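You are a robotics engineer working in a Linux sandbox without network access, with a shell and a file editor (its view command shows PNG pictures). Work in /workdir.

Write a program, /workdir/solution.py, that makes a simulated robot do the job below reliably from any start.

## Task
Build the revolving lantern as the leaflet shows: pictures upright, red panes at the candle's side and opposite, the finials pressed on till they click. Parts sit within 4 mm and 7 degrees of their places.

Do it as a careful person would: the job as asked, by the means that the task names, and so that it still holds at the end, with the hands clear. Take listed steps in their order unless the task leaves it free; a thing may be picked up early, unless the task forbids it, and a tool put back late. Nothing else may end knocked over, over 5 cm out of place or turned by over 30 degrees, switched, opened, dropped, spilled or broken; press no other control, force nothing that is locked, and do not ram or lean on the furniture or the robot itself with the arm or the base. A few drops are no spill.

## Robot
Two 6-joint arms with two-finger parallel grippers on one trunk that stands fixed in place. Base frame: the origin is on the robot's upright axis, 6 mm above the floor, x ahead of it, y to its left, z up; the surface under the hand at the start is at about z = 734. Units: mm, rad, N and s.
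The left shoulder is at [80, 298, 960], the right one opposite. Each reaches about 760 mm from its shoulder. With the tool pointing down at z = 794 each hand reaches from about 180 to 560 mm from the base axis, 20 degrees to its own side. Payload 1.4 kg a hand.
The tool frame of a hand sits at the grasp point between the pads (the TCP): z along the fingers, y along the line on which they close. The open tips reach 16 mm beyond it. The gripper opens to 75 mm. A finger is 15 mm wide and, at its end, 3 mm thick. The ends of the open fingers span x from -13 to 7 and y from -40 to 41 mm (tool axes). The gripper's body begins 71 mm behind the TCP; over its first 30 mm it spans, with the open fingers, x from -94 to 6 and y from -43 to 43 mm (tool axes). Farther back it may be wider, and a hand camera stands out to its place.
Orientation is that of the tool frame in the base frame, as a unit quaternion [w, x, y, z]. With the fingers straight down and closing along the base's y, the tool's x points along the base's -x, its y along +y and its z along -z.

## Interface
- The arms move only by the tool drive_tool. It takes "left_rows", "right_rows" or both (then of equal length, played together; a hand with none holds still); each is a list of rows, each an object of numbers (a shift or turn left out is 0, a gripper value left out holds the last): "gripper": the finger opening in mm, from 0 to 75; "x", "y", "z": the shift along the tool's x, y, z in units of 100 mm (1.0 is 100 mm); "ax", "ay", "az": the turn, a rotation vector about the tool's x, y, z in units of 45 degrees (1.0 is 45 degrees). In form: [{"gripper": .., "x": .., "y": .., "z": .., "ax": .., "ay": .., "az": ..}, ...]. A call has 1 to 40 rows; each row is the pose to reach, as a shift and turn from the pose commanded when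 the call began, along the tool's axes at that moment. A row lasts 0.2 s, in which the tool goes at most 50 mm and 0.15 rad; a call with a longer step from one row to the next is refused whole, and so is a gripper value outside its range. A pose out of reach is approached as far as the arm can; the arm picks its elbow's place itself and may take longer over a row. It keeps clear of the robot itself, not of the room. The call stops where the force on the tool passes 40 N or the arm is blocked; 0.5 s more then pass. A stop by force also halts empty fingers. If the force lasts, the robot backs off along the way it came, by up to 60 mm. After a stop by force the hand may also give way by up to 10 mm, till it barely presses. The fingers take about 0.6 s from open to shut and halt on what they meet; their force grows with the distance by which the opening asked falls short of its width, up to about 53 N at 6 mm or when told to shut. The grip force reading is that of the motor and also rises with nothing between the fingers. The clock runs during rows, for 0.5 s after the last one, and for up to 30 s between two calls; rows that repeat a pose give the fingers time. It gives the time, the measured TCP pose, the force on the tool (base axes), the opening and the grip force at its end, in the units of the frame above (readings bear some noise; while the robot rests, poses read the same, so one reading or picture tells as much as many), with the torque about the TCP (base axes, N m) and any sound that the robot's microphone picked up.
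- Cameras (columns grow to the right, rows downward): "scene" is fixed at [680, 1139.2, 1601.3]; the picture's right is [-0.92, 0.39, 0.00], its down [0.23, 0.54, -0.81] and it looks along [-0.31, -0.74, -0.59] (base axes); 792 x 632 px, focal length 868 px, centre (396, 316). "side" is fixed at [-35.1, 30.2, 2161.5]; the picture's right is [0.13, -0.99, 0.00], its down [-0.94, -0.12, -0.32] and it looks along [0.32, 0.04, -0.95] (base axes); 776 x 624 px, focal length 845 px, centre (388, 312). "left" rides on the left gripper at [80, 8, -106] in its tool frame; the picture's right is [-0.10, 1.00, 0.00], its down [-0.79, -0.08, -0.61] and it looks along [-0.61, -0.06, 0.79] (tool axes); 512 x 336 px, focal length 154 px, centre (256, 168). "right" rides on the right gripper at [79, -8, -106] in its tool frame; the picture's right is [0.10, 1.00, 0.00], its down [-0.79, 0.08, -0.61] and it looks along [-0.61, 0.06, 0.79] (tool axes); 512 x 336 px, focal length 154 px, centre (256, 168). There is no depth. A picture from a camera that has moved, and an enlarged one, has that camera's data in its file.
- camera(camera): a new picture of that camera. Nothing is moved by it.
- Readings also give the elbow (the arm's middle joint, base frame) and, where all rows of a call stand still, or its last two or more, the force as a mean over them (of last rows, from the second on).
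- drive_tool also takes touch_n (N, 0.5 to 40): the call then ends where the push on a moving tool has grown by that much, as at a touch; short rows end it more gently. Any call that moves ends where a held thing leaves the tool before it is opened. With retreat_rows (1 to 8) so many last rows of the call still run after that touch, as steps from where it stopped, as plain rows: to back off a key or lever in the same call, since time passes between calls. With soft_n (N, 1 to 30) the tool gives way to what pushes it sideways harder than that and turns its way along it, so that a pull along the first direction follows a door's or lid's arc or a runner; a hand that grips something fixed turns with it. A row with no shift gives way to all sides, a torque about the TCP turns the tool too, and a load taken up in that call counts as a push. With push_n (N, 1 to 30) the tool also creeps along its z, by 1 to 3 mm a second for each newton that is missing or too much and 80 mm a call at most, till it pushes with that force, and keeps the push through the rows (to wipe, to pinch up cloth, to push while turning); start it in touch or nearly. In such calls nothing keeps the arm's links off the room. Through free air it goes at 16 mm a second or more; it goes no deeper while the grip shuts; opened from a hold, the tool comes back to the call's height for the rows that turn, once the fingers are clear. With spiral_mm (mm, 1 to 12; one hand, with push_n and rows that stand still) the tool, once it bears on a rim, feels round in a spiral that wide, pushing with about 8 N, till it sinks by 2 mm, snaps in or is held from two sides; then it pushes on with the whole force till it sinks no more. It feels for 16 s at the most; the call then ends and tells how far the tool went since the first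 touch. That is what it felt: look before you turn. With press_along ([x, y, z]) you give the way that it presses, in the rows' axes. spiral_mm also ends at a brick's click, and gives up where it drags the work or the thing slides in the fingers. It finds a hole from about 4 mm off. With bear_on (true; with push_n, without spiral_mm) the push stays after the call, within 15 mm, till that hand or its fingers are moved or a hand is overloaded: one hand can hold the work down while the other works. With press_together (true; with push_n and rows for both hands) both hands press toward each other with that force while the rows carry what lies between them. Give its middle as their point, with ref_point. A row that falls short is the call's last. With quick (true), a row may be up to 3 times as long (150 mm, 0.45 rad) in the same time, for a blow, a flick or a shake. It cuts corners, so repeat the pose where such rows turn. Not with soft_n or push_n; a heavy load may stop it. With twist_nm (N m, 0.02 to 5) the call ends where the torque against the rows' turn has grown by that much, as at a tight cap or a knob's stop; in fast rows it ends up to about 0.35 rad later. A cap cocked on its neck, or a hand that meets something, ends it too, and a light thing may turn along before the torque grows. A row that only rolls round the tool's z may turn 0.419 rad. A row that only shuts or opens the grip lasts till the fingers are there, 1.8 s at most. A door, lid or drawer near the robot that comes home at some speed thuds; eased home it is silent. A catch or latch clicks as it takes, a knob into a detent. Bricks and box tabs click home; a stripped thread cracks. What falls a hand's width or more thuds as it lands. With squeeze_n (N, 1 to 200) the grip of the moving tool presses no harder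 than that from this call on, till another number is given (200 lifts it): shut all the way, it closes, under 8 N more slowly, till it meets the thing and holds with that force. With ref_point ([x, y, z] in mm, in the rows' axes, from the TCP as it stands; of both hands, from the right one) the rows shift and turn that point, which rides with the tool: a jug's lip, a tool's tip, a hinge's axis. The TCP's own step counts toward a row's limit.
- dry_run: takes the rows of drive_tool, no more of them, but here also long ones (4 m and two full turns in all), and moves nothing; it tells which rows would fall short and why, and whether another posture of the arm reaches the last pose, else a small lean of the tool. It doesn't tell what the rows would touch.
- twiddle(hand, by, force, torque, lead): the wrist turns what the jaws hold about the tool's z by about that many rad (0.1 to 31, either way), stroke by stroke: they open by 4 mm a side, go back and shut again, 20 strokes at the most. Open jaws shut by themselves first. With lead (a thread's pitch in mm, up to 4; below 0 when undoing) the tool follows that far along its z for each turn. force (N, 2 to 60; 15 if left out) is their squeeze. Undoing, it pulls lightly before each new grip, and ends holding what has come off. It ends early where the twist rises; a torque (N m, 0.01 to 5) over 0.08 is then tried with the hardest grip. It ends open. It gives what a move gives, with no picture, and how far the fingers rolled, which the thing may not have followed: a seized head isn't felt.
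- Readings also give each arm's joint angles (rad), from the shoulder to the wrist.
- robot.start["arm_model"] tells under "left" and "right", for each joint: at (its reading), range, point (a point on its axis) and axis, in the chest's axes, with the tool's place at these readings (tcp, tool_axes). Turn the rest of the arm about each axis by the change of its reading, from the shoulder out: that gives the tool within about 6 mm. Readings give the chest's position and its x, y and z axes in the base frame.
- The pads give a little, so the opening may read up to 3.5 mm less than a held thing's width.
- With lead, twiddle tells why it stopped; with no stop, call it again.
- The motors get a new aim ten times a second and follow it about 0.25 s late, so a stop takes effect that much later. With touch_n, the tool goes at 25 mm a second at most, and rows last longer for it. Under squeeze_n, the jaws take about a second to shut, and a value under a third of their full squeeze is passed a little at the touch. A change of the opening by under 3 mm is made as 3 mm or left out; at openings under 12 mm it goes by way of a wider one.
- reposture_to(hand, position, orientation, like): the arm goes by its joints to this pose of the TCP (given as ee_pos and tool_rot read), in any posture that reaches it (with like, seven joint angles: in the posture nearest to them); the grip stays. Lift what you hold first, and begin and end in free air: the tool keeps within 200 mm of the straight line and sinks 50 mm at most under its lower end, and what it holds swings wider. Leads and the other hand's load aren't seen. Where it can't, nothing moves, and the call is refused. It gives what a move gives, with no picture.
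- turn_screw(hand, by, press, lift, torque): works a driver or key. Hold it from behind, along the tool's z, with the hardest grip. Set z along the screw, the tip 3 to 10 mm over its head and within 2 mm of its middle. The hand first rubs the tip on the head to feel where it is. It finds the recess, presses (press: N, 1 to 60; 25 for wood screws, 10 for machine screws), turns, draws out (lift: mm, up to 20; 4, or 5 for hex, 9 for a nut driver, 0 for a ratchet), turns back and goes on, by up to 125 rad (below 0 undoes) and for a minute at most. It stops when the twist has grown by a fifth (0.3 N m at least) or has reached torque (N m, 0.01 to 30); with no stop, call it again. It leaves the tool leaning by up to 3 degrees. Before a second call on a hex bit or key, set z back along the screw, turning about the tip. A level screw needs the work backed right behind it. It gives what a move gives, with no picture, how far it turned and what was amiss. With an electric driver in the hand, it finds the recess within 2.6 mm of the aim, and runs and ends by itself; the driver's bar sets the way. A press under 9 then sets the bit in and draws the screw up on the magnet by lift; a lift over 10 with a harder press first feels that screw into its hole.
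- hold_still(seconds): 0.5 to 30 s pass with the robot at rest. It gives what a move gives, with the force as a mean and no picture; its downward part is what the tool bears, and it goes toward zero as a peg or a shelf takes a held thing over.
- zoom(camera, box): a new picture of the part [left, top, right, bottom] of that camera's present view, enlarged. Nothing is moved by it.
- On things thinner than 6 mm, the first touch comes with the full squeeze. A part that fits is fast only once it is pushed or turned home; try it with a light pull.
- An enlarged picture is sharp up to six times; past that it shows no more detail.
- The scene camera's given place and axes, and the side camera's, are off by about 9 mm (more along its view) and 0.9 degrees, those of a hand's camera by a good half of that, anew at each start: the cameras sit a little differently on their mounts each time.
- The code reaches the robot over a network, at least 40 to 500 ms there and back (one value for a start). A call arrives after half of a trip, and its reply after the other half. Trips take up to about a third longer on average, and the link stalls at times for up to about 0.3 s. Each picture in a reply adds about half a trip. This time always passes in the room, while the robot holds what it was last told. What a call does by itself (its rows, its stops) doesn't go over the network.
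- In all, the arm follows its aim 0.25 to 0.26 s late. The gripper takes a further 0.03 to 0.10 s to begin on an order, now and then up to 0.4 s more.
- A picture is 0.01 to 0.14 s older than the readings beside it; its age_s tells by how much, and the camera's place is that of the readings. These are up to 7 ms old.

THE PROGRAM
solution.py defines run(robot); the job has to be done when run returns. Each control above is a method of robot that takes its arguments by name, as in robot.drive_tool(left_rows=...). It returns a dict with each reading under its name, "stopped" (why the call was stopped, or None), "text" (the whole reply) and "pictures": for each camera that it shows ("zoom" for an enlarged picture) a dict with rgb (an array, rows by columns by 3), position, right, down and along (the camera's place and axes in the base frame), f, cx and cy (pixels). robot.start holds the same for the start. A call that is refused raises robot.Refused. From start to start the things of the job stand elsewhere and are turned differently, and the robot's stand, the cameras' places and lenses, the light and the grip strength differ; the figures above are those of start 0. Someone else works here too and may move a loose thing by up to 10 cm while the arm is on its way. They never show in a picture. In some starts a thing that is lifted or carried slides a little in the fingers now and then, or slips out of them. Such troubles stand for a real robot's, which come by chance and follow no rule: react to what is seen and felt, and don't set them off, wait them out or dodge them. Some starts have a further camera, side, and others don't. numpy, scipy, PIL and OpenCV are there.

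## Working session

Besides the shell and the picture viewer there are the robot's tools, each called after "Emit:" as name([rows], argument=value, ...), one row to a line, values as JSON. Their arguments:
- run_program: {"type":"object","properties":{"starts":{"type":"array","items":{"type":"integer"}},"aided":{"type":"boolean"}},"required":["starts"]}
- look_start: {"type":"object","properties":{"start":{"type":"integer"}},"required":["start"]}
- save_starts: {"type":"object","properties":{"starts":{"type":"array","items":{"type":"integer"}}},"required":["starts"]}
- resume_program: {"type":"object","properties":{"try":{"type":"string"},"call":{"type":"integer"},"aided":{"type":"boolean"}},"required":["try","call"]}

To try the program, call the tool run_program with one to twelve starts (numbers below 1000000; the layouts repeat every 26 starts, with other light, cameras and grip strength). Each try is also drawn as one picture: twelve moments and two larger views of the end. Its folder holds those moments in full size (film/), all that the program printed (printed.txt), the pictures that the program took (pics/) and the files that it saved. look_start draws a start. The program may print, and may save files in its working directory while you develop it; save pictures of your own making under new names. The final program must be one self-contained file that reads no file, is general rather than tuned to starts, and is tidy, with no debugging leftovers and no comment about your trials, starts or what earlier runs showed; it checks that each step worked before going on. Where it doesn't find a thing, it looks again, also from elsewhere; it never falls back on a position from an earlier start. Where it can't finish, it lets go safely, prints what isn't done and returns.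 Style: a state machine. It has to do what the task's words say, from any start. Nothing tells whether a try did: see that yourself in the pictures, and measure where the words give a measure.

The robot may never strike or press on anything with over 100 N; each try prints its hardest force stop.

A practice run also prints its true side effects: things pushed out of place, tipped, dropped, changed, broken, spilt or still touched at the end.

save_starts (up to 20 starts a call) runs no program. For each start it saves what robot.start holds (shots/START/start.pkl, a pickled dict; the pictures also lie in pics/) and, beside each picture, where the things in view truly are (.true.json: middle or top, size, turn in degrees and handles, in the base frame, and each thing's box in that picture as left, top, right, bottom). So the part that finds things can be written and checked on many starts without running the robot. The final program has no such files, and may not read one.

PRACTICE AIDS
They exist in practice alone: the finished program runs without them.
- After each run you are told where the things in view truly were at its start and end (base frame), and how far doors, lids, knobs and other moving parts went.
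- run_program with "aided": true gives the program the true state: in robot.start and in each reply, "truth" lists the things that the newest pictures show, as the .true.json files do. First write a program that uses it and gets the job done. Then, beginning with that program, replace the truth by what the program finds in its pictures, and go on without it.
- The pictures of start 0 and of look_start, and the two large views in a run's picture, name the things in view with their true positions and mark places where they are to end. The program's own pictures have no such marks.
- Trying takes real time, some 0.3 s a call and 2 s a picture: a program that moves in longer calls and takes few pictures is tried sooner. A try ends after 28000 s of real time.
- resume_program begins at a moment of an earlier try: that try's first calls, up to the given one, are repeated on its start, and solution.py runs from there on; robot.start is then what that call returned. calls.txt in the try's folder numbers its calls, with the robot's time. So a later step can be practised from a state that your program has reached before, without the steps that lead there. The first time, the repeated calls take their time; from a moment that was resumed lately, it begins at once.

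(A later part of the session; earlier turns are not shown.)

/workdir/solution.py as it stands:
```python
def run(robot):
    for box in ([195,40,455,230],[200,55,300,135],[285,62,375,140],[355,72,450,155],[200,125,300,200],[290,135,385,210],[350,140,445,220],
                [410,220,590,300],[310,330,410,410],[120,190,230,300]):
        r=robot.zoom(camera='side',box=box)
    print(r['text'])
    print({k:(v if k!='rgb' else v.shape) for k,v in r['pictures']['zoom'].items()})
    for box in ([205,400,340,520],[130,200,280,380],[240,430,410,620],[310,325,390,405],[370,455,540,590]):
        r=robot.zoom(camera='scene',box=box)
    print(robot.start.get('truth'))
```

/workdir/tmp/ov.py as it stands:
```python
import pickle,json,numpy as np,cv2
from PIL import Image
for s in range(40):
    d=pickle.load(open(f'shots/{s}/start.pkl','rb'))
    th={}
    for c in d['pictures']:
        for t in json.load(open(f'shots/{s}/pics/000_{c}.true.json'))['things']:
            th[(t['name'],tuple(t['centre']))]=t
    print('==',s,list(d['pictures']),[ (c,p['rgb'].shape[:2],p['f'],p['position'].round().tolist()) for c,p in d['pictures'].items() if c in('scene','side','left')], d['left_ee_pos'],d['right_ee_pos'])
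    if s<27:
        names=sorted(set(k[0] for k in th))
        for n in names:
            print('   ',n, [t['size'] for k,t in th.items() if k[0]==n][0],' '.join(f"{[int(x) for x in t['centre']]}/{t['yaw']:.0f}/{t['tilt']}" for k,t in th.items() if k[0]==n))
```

View /workdir/runs/003_start0/film.png

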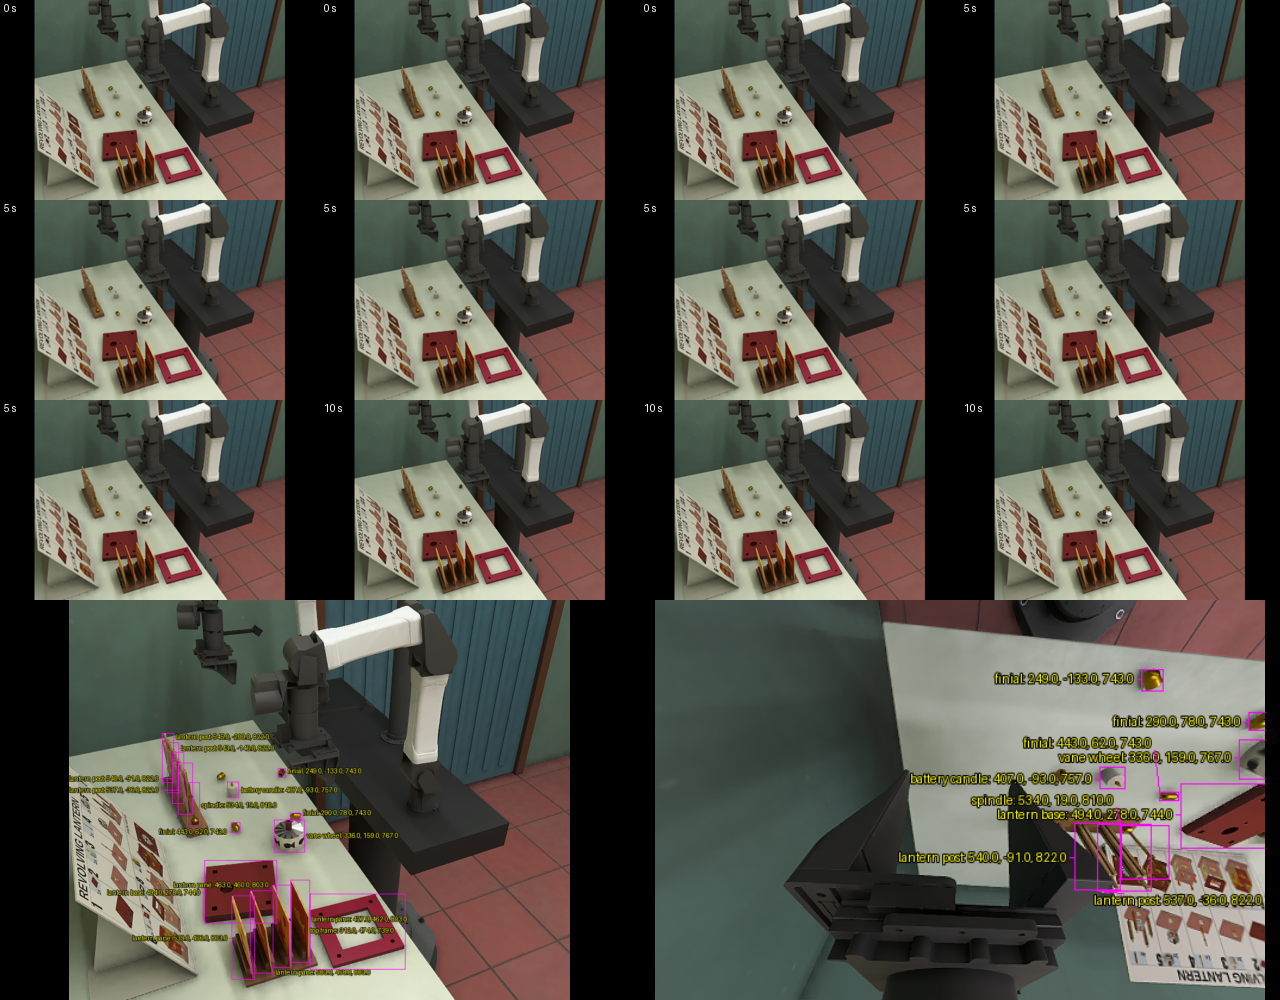

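View /workdir/runs/003_start0/pics/001_zoom.png

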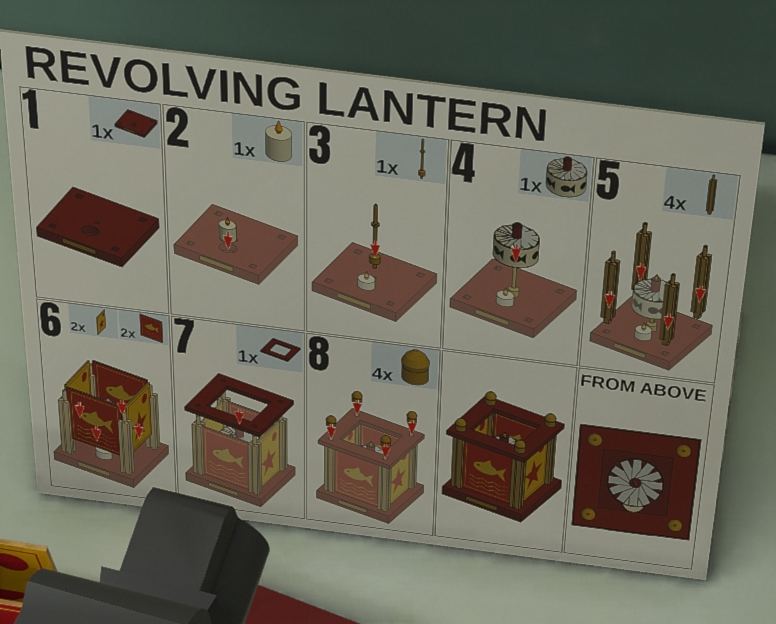

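```bash
cd /workdir && cat > tmp/mont.py <<'E'
import sys,cv2,numpy as np
def mont(ims,cols,out,scale=1.0):
    ims=[cv2.imread(i) if isinstance(i,str) else i for i in ims]
    if scale!=1: ims=[cv2.resize(i,None,fx=scale,fy=scale,interpolation=cv2.INTER_AREA if scale<1 else cv2.INTER_CUBIC) for i in ims]
    h=max(i.shape[0] for i in ims); w=max(i.shape[1] for i in ims)
    rows=(len(ims)+cols-1)//cols
    M=np.zeros((rows*h,cols*w,3),np.uint8)
    for k,i in enumerate(ims):
        M[k//cols*h:k//cols*h+i.shape[0],k%cols*w:k%cols*w+i.shape[1]]=i
    cv2.imwrite(out,M)
if __name__=='__main__':
    mont(sys.argv[4:],int(sys.argv[2]),sys.argv[1],float(sys.argv[3]))
E
P=runs/003_start0/pics; python3 tmp/mont.py tmp/a.png 3 0.8 $P/00{2,3,4,5,6,7}_zoom.png; python3 tmp/mont.py tmp/b.png 3 0.8 $P/0{08,09,11,12,13,14}_zoom.png
```

```text
(no output)
```

View /workdir/tmp/a.png

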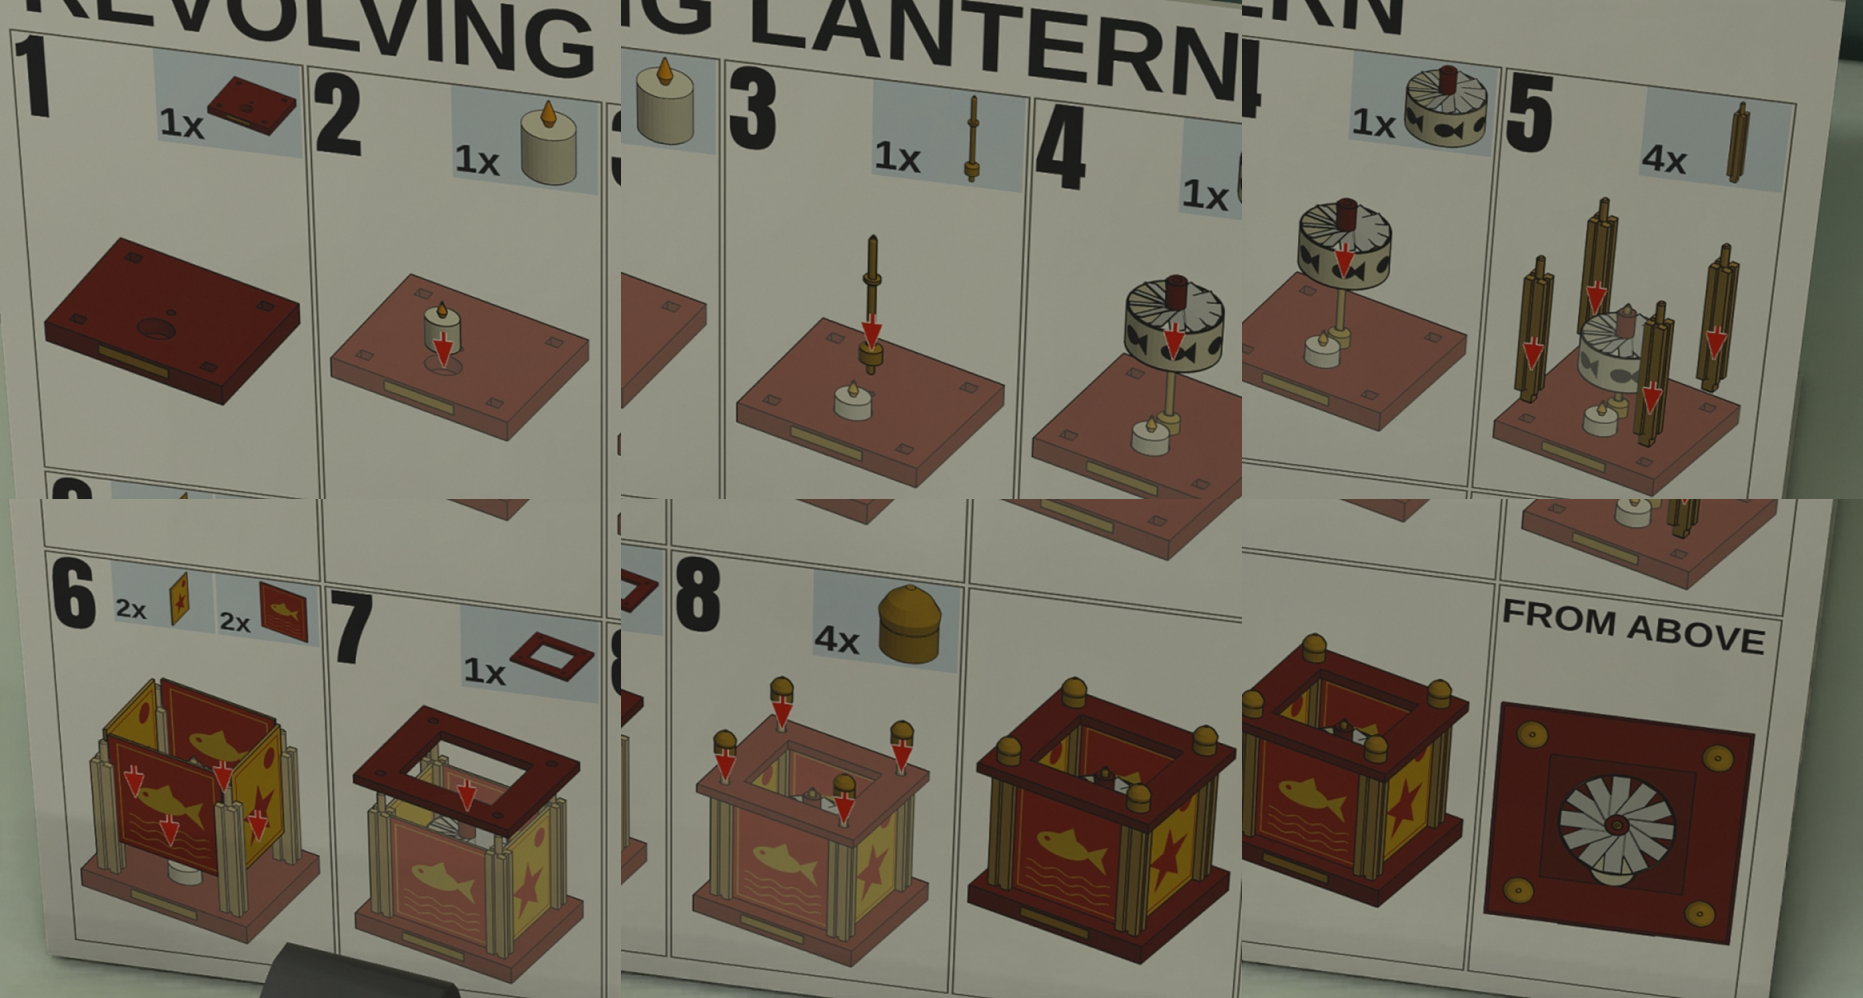

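View /workdir/tmp/b.png

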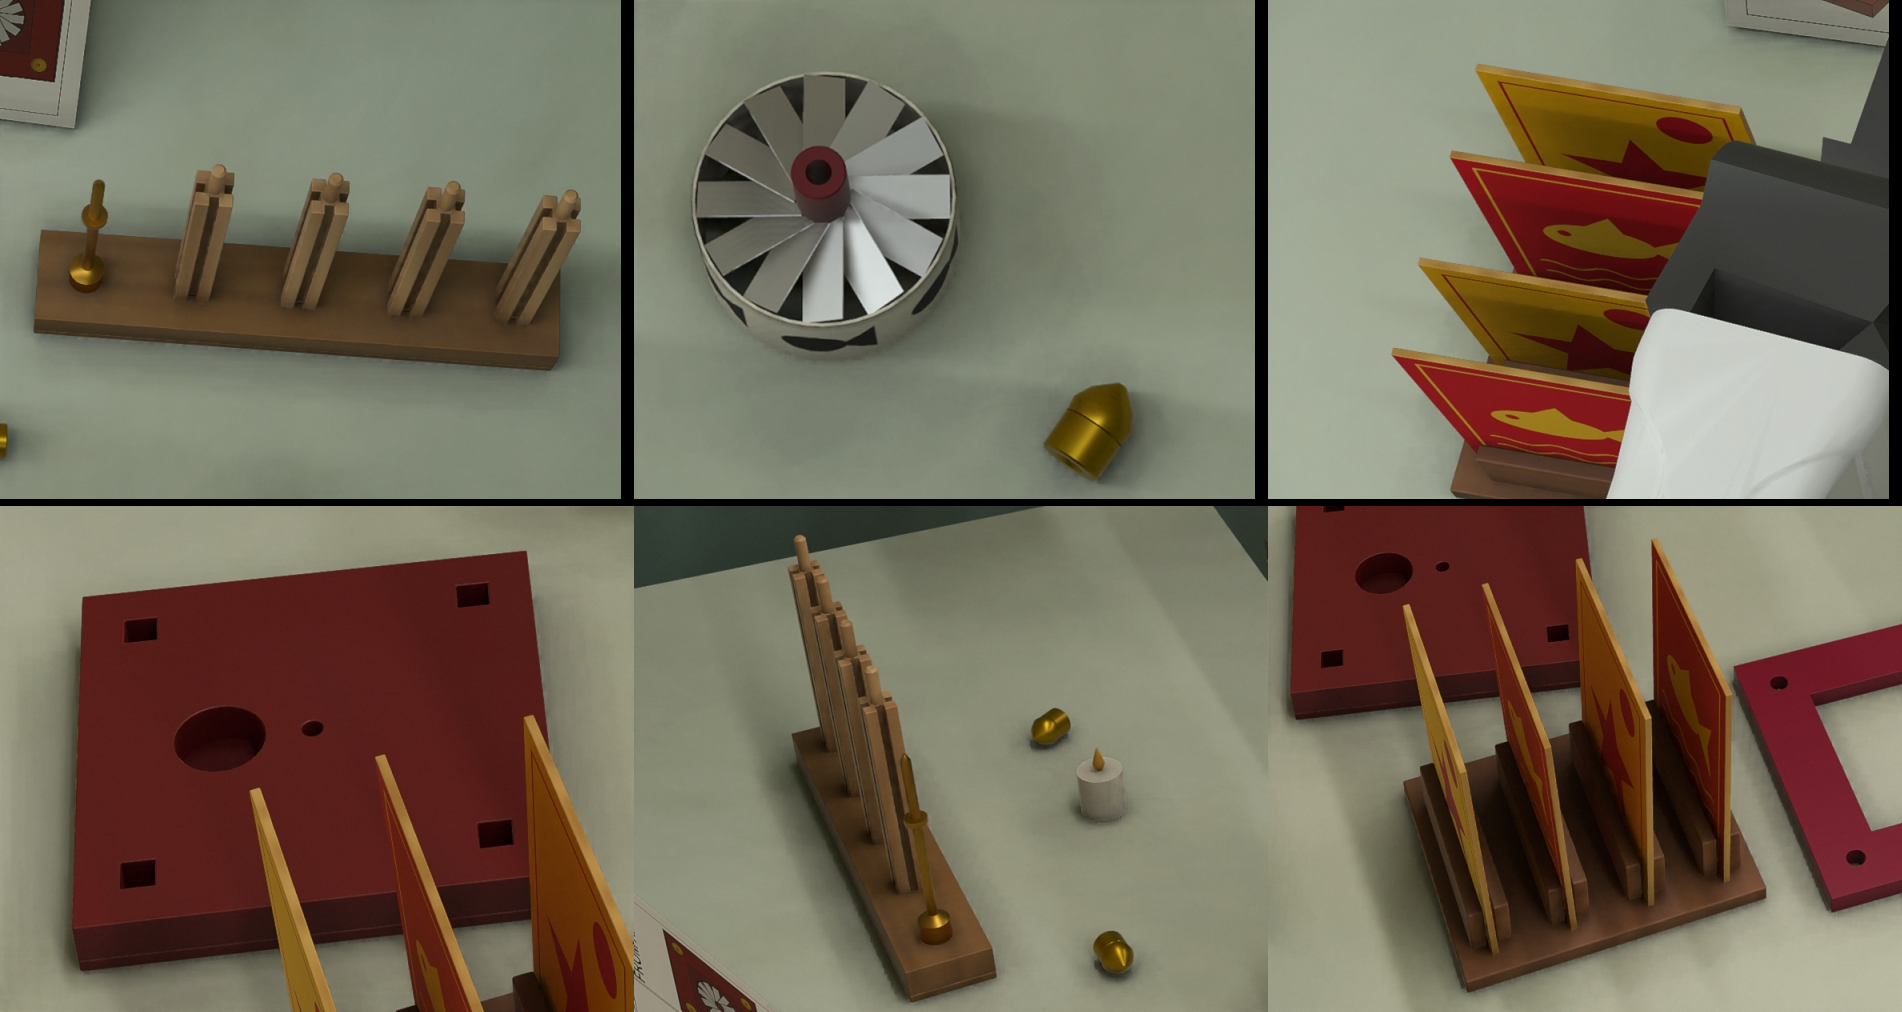

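```bash
cd /workdir && python3 tmp/mont.py tmp/a.png 4 0.6 $(for i in 1 2 3 4 5 6 7 8 9 10 11 12; do echo shots/$i/pics/000_scene.png; done); python3 tmp/mont.py tmp/b.png 4 0.6 $(for i in 13 14 15 16 17 18 19 20 21 22 24 25; do echo shots/$i/pics/000_side.png; done)
```

```text
(no output)
```

View /workdir/tmp/a.png

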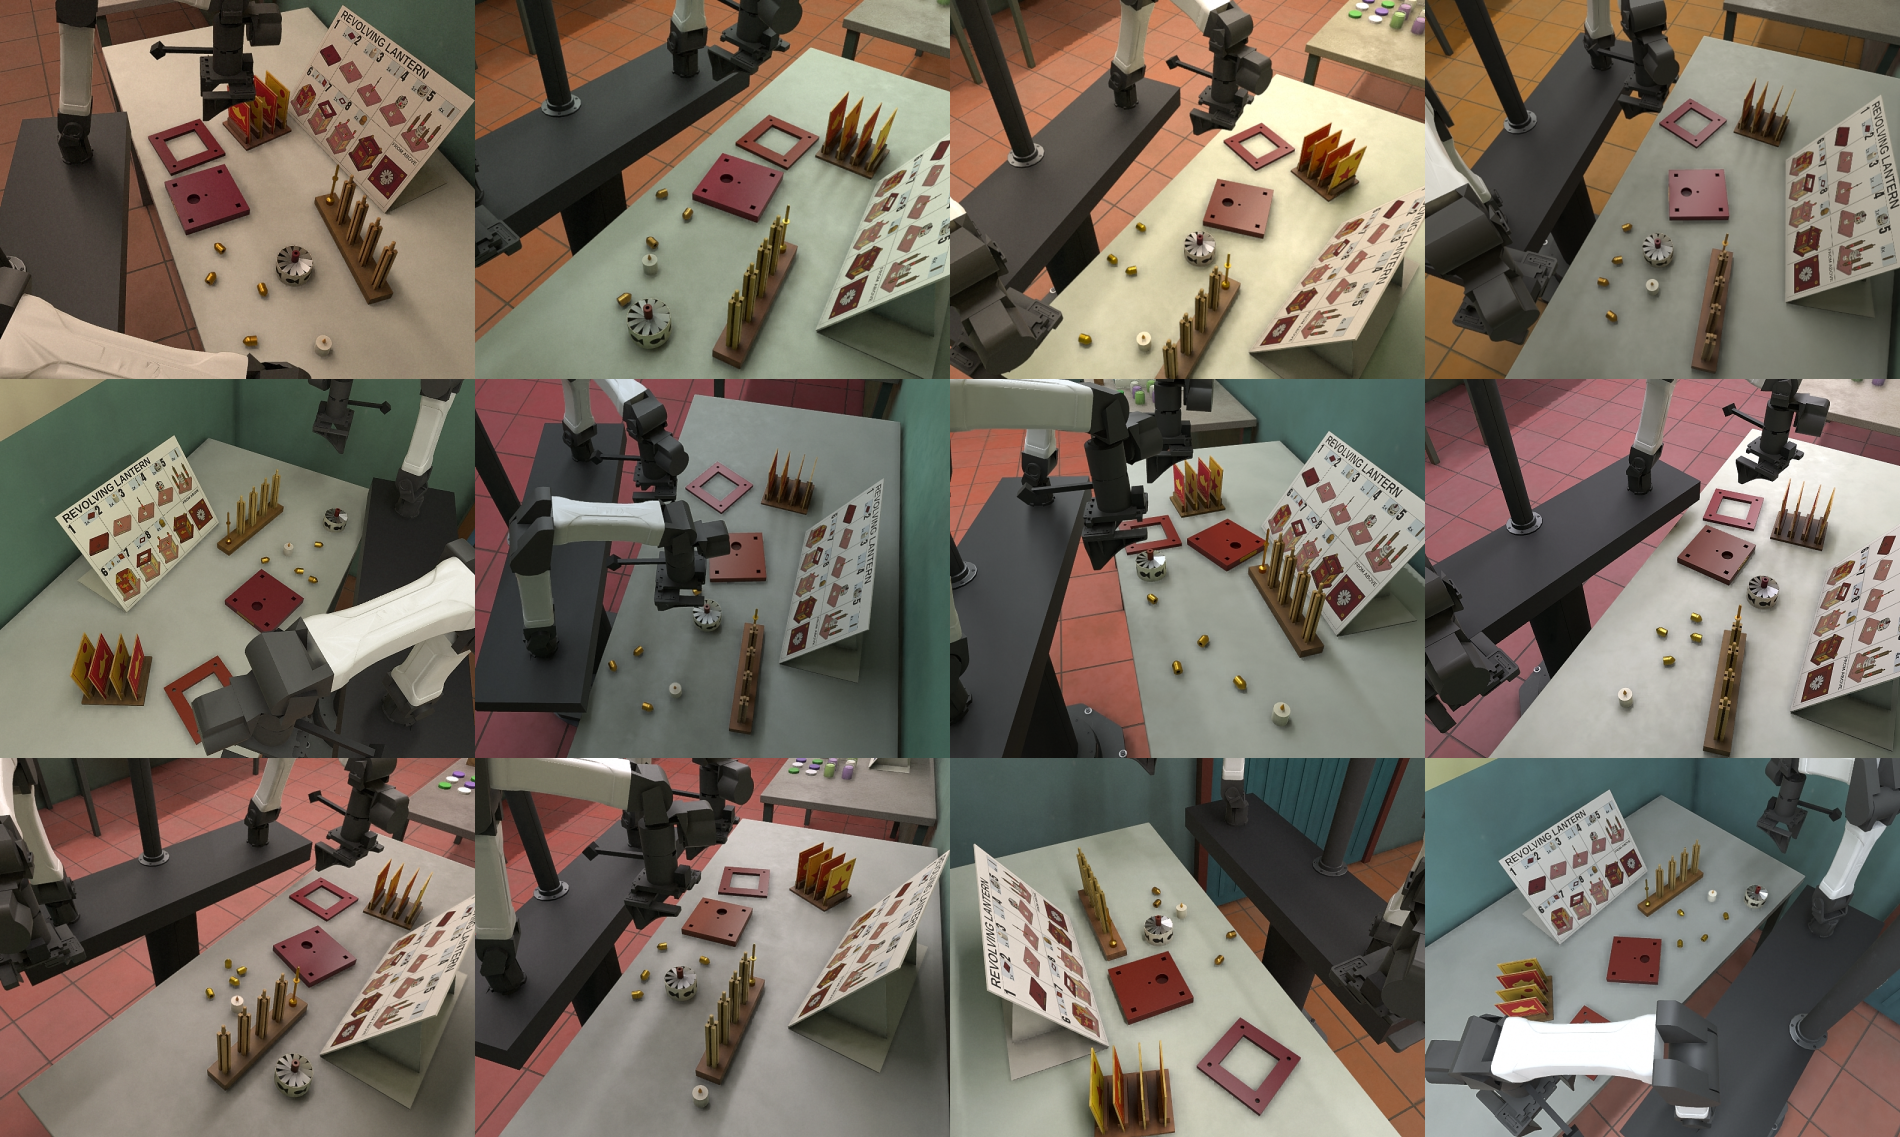

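View /workdir/tmp/b.png

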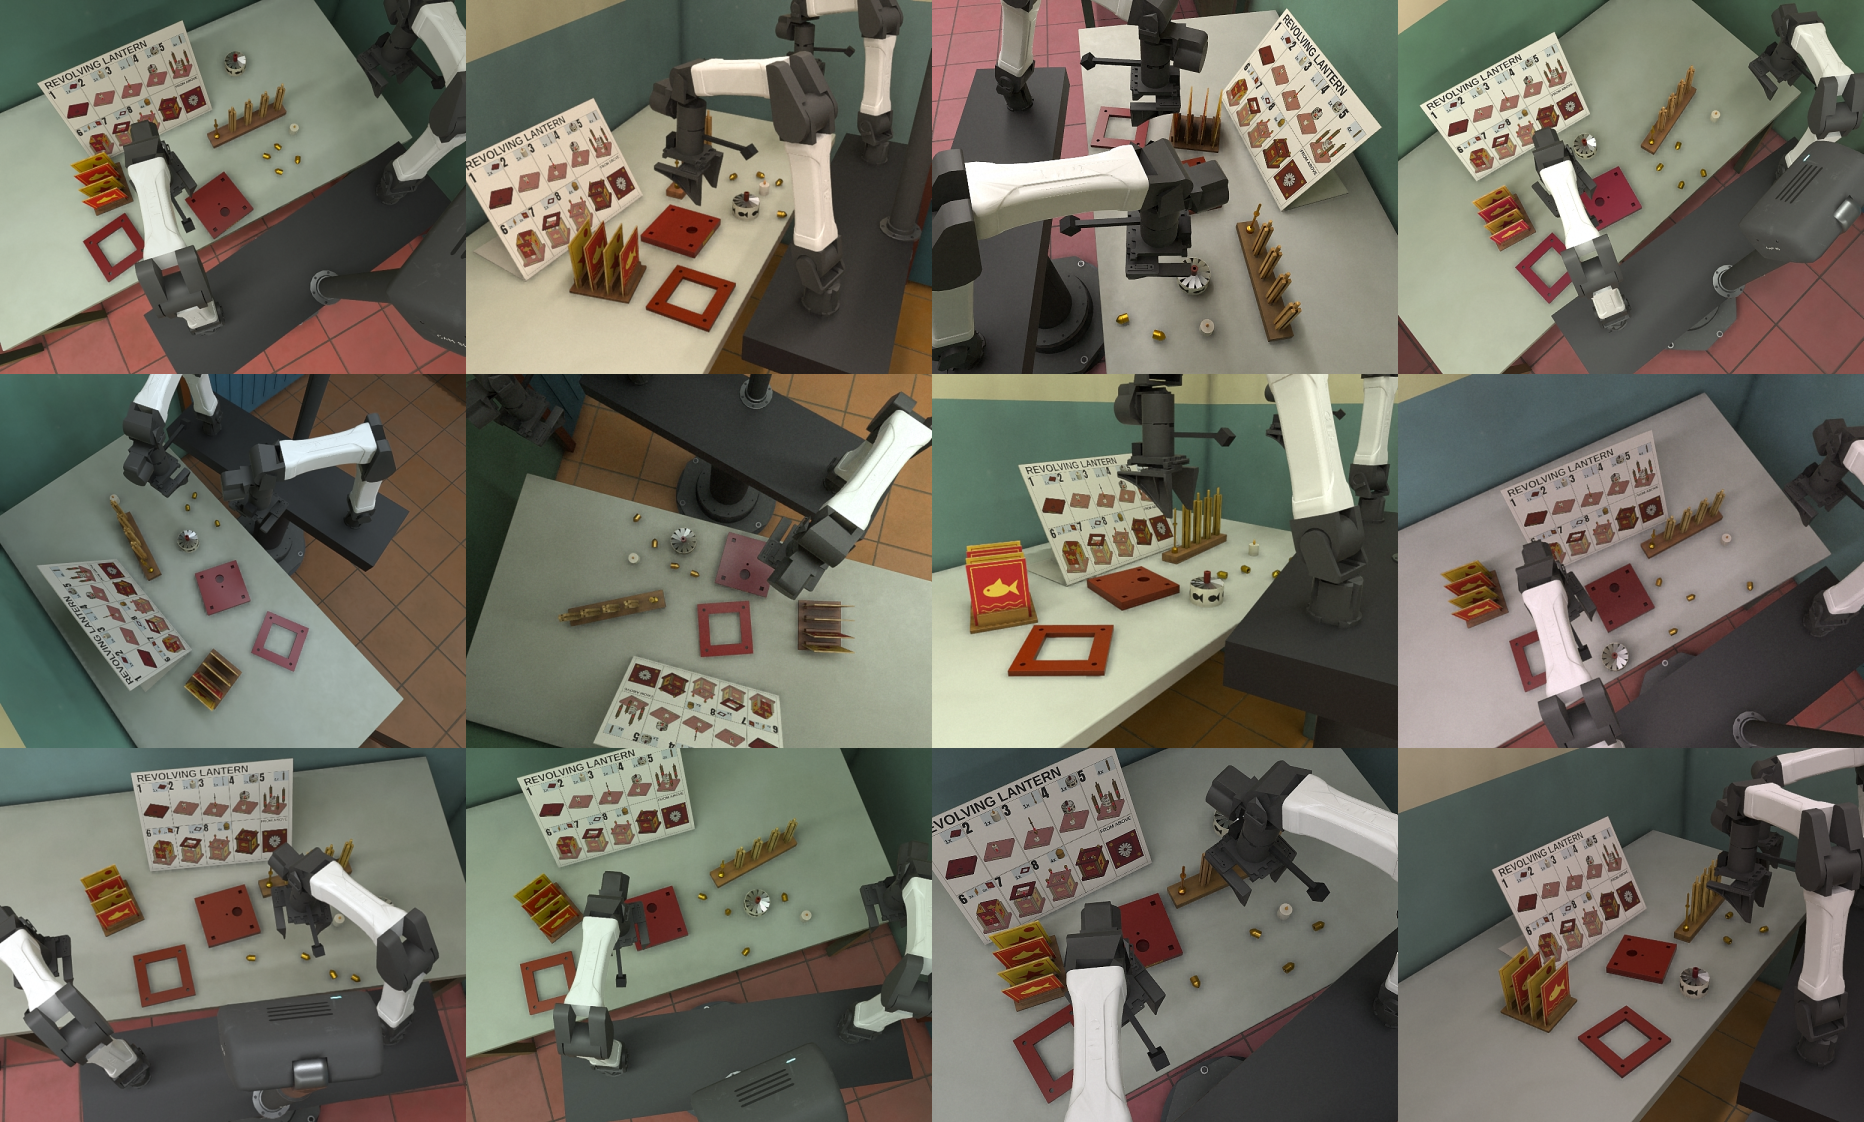

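```bash
cd /workdir
mkdir -p src && cat > src/kin.py <<'E'
import numpy as np
from scipy.spatial.transform import Rotation as Rot
def rotm(v):
    v=np.asarray(v,float); a=np.sqrt(v@v)
    if a<1e-12: return np.eye(3)
    x,y,z=v/a; K=np.array([[0,-z,y],[z,0,-x],[-y,x,0]])
    return np.eye(3)+np.sin(a)*K+(1-np.cos(a))*K@K
def rotv(R): return Rot.from_matrix(R).as_rotvec()
def pose(R=None,p=(0,0,0)):
    T=np.eye(4); T[:3,3]=p
    if R is not None: T[:3,:3]=R
    return T
def inv(T): return pose(T[:3,:3].T,-T[:3,:3].T@T[:3,3])
J=[0,1,3,4,5,6]
class Kin:
    def __init__(s,start,h):
        m=start['arm_model'][h]
        C=pose(Rot.from_matrix(np.array(start['chest axes']).T).as_matrix(),start['chest position'])
        s.at=np.array(m['at'])[J]; s.range=np.array(m['range'])[J]
        s.pt=np.array(m['point'])[J]@C[:3,:3].T+C[:3,3]
        s.ax=np.array(m['axis'])[J]@C[:3,:3].T; s.ax/=np.linalg.norm(s.ax,axis=1)[:,None]
        s.T0=C@pose(Rot.from_matrix(np.array(m['tool_axes']).T).as_matrix(),m['tcp'])
    def chain(s,q):
        T=np.eye(4); P=[];A=[];Ts=[]
        for i in range(6):
            P.append(T[:3,:3]@s.pt[i]+T[:3,3]); A.append(T[:3,:3]@s.ax[i])
            R=rotm(s.ax[i]*(q[i]-s.at[i])); T=T@pose(R,s.pt[i]-R@s.pt[i]); Ts.append(T)
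        return T@s.T0,np.array(P),np.array(A),Ts
    def fk(s,q): return s.chain(q)[0]
    def jac(s,q):
        T,P,A,_=s.chain(q)
        return T,np.vstack([np.cross(A,T[:3,3]-P).T,A.T])
    def ik(s,G,q):
        q=np.array(q,float); W=np.array([1,1,1,200,200,200.])
        for _ in range(40):
            T,Jm=s.jac(q)
            e=np.r_[G[:3,3]-T[:3,3],rotv(G[:3,:3]@T[:3,:3].T)]*W
            if e@e<1e-6: break
            Jw=Jm*W[:,None]
            d=np.linalg.solve(Jw.T@Jw+4*np.eye(6),Jw.T@e)
            q=np.clip(q+d*min(1,0.4/np.abs(d).max()),s.range[:,0],s.range[:,1])
        return q,np.sqrt(e@e)
def read_pose(r,h):
    w,x,y,z=r[h+'_tool_rot']
    return pose(Rot.from_quat([x,y,z,w]).as_matrix(),r[h+'_ee_pos'])
def tool(p,yaw=0,pitch=0,roll=0):
    """yaw: heading of -x; pitch: fingers lean outward"""
    return pose(rotm([0,0,yaw])@rotm([0,-pitch,0])@np.diag([-1.,1,-1])@rotm([0,0,roll]),p)
def row(A,B,g=None):
    D=inv(A)@B; v=rotv(D[:3,:3])/(np.pi/4); p=D[:3,3]/100
    r=dict(x=p[0],y=p[1],z=p[2],ax=v[0],ay=v[1],az=v[2])
    r={k:float(v) for k,v in r.items()}
    if g is not None: r['gripper']=float(g)
    return r
def between(A,B,t):
    return pose(rotm(rotv(B[:3,:3]@A[:3,:3].T)*t)@A[:3,:3],A[:3,3]*(1-t)+B[:3,3]*t)
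def line(A,B,mm=35,rad=0.12):
    n=int(max(1,np.ceil(np.linalg.norm(A[:3,3]-B[:3,3])/mm),np.ceil(np.linalg.norm(rotv(B[:3,:3]@A[:3,:3].T))/rad)))
    return [between(A,B,(i+1)/n) for i in range(n)]
E
cat > tmp/e1.py <<'E'
import pickle,time
def run(robot):
    h='left'; K=Kin(robot.start,h)
    cmd=K.fk(K.at); log=[]
    def play(path,tag,g=None,**kw):
        nonlocal cmd
        t=time.time()
        r=robot.drive_tool(**{h+'_rows':[row(cmd,B,g) for B in path]},**kw)
        cmd=path[-1]
        T=read_pose(r,h); q=np.array(r[h+'_joint angles'])[J]
        qc,_=K.ik(cmd,q); qm,_=K.ik(T,q)
        print(tag,'t',r['time_s'],'dp',(T[:3,3]-cmd[:3,3]).round(1),'dq',((q-qc)*1000).round(1),'dq2',((qm-qc)*1000).round(1),'F',r[h+'_ft_force'],r['stopped'],list(r.get('pictures',{})),round(time.time()-t,1))
        log.append((tag,cmd,{k:v for k,v in r.items() if k!='pictures'}))
        return r
    r=play([cmd],'still'); print(r['text'])
    G=tool([450,270,850],0,0.5)
    r=play(line(cmd,G),'go'); print(r['text']); print(r.keys())
    play([cmd]*5,'still')
    for ax in range(3):
        for d in (1,1,1,1,2,2,-1,-1,-1,-1,-2,-2,-2,-2,-2,-2,8):
            v=np.zeros(3); v[ax]=d
            play([pose(None,v)@cmd],f'step{ax} {d}')
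    q0,_=K.ik(G,K.at)
    for amp in (0.01,0.02,0.04):
        for rep in range(2):
            play(line(cmd,pose(None,np.array([20,20,20])*(1-2*rep))@G)+[G],'away+back')
            n=16
            play([K.fk(q0+amp*(1-i/n)*(-1)**i) for i in range(n+1)],f'dither{amp}')
    pickle.dump(log,open('log.pkl','wb'))
E
cat src/kin.py tmp/e1.py > solution.py
```

```text
(no output)
```

Emit:
run_program(starts=[0], aided=true)

```text
start 0: the program crashed; ended at 89 s after 64 calls; force stops 0; side effects: none; picture: runs/004_start0/film.png
truly, at the start (base frame, mm): lantern base middle [494.0, 278.0, 744.0], turned 75.0 degrees; lantern post middle [537.0, -36.0, 822.0], turned -87.0 degrees; lantern post middle [540.0, -91.0, 822.0], turned -87.0 degrees; lantern post middle [543.0, -146.0, 822.0], turned -87.0 degrees; lantern post middle [545.0, -200.0, 822.0], turned -87.0 degrees; lantern pane middle [427.0, 462.0, 803.0], turned -93.0 degrees; lantern pane middle [463.0, 460.0, 803.0], turned -93.0 degrees; lantern pane middle [503.0, 458.0, 803.0], turned -93.0 degrees; lantern pane middle [539.0, 456.0, 803.0], turned -93.0 degrees; battery candle middle [407.0, -93.0, 757.0], turned 6.0 degrees; spindle middle [534.0, 19.0, 810.0], turned -87.0 degrees; vane wheel middle [336.0, 159.0, 767.0], turned -112.0 degrees; top frame middle [312.0, 474.0, 739.0], turned -5.0 degrees; finial middle [290.0, 78.0, 743.0], turned 153.0 degrees; finial middle [443.0, 62.0, 743.0], turned -85.0 degrees; finial middle [249.0, -133.0, 743.0], turned 54.0 degrees
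truly, at the end (base frame, mm): lantern base middle [494.0, 278.0, 744.0], turned 75.0 degrees; lantern post middle [537.0, -36.0, 822.0], turned -87.0 degrees; lantern post middle [540.0, -91.0, 822.0], turned -87.0 degrees; lantern post middle [543.0, -146.0, 822.0], turned -87.0 degrees; lantern post middle [545.0, -200.0, 822.0], turned -87.0 degrees; lantern pane middle [427.0, 462.0, 803.0], turned -93.0 degrees; lantern pane middle [463.0, 460.0, 803.0], turned -93.0 degrees; lantern pane middle [503.0, 458.0, 803.0], turned -93.0 degrees; lantern pane middle [539.0, 456.0, 803.0], turned -93.0 degrees; battery candle middle [407.0, -93.0, 757.0], turned 6.0 degrees; spindle middle [534.0, 19.0, 810.0], turned -87.0 degrees; vane wheel middle [336.0, 159.0, 767.0], turned -112.0 degrees; top frame middle [312.0, 474.0, 739.0], turned -5.0 degrees; finial middle [290.0, 78.0, 743.0], turned 153.0 degrees; finial middle [443.0, 62.0, 743.0], turned -85.0 degrees; finial middle [249.0, -133.0, 743.0], turned 54.0 degrees
 [] 0.6
step2 -2 t 62.1 dp [ 1.4 -1.1  5.1] dq [ 2.9 -9.6 -7.9 10.4  2.1  4.6] dq2 [  3.1 -10.   -7.3  10.1   2.6   4.3] F [-0.4, -0.4, 1.1] None [] 0.6
step2 -2 t 63.3 dp [ 1.6 -1.2  4.9] dq [ 2.9 -7.8 -8.4  9.1  2.1  4.6] dq2 [ 3.3 -9.1 -7.8  9.6  2.7  4.5] F [-0.3, -0.8, 1.9] None [] 0.7
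step2 8 t 64.4 dp [-3.2 -0.7 -4.4] dq [ 2.9  6.7  6.2 -1.   2.1  4.6] dq2 [2.2 6.9 6.3 0.3 0.5 4.4] F [-0.7, 0.2, -1.3] None [] 0.9
away+back t 65.8 dp [-1.9  0.8 -2.2] dq [-4.1  6.7 -2.8  9.  -4.9 -2.4] dq2 [-3.3  6.1 -2.8  9.8 -4.5 -1.9] F [2.4, 0.6, 0.2] None [] 0.7
dither0.01 t 70.2 dp [-2.6 -0.  -3.5] dq [-0.1  4.7  4.2  0.  -0.9  1.6] dq2 [ 0.2  5.3  5.2  0.6 -0.3  2.5] F [-0.1, 0.1, -0.4] None [] 2.3
away+back t 71.5 dp [-0.8 -0.1 -3. ] dq [ -0.1   2.7   9.2 -13.    1.1   3.6] dq2 [  1.5   2.9  10.3 -14.    3.7   4.7] F [-0.9, 0.1, -0.8] None [] 0.9
dither0.01 t 75.8 dp [-1.8  0.1 -1.8] dq [-0.1  2.7  3.2  2.  -4.9 -3.4] dq2 [-0.1  2.   3.1  1.9 -1.6 -3.7] F [-0.1, -0.7, 0.2] None [] 2.4
away+back t 77.2 dp [ 0.2  1.8 -0.9] dq [-7.1  4.7 -3.8  4.  -9.9 -9.4] dq2 [-7.3  4.6 -3.7  3.2 -8.7 -9.1] F [1.6, 0.6, -0.1] None [] 1.0
dither0.02 t 81.6 dp [-0.7 -0.2 -1.8] dq [-0.1  2.7  1.2 -1.  -2.9 -0.4] dq2 [-0.4  4.2  1.  -0.7 -2.5  0.3] F [0.9, -0.6, 0.0] None [] 2.5
away+back t 82.9 dp [-3.2 -3.  -3.2] dq [ 7.9  1.7 11.2 -5.   4.1  8.6] dq2 [ 9.1  1.2 10.6 -4.4  3.7  8.3] F [-2.2, -0.5, -1.4] None [] 1.0
dither0.02 t 87.4 dp [-2.2 -1.1 -1.7] dq [ 0.9  1.7  3.2  2.  -2.9  1.6] dq2 [ 2.4  0.7  4.4  1.9 -1.8  1. ] F [1.6, 0.8, -0.1] None [] 2.6
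away+back t 88.7 dp [ 0.2  1.6 -1.1] dq [-6.1  6.7 -5.8  6.  -4.9 -7.4] dq2 [-4.9  6.8 -6.7  6.8 -3.3 -5.9] F [1.0, 0.4, -0.3] None [] 1.0
Traceback (most recent call last):
  File "solution.py", line 87, in run
    play([K.fk(q0+amp*(1-i/n)*(-1)**i) for i in range(n+1)],f'dither{amp}')
    ~~~~^^^^^^^^^^^^^^^^^^^^^^^^^^^^^^^^^^^^^^^^^^^^^^^^^^^^^^^^^^^^^^^^^^^
  File "solution.py", line 67, in play
    r=robot.drive_tool(**{h+'_rows':[row(cmd,B,g) for B in path]},**kw)
Refused: row 2 steps farther than a row can; nothing moved
```

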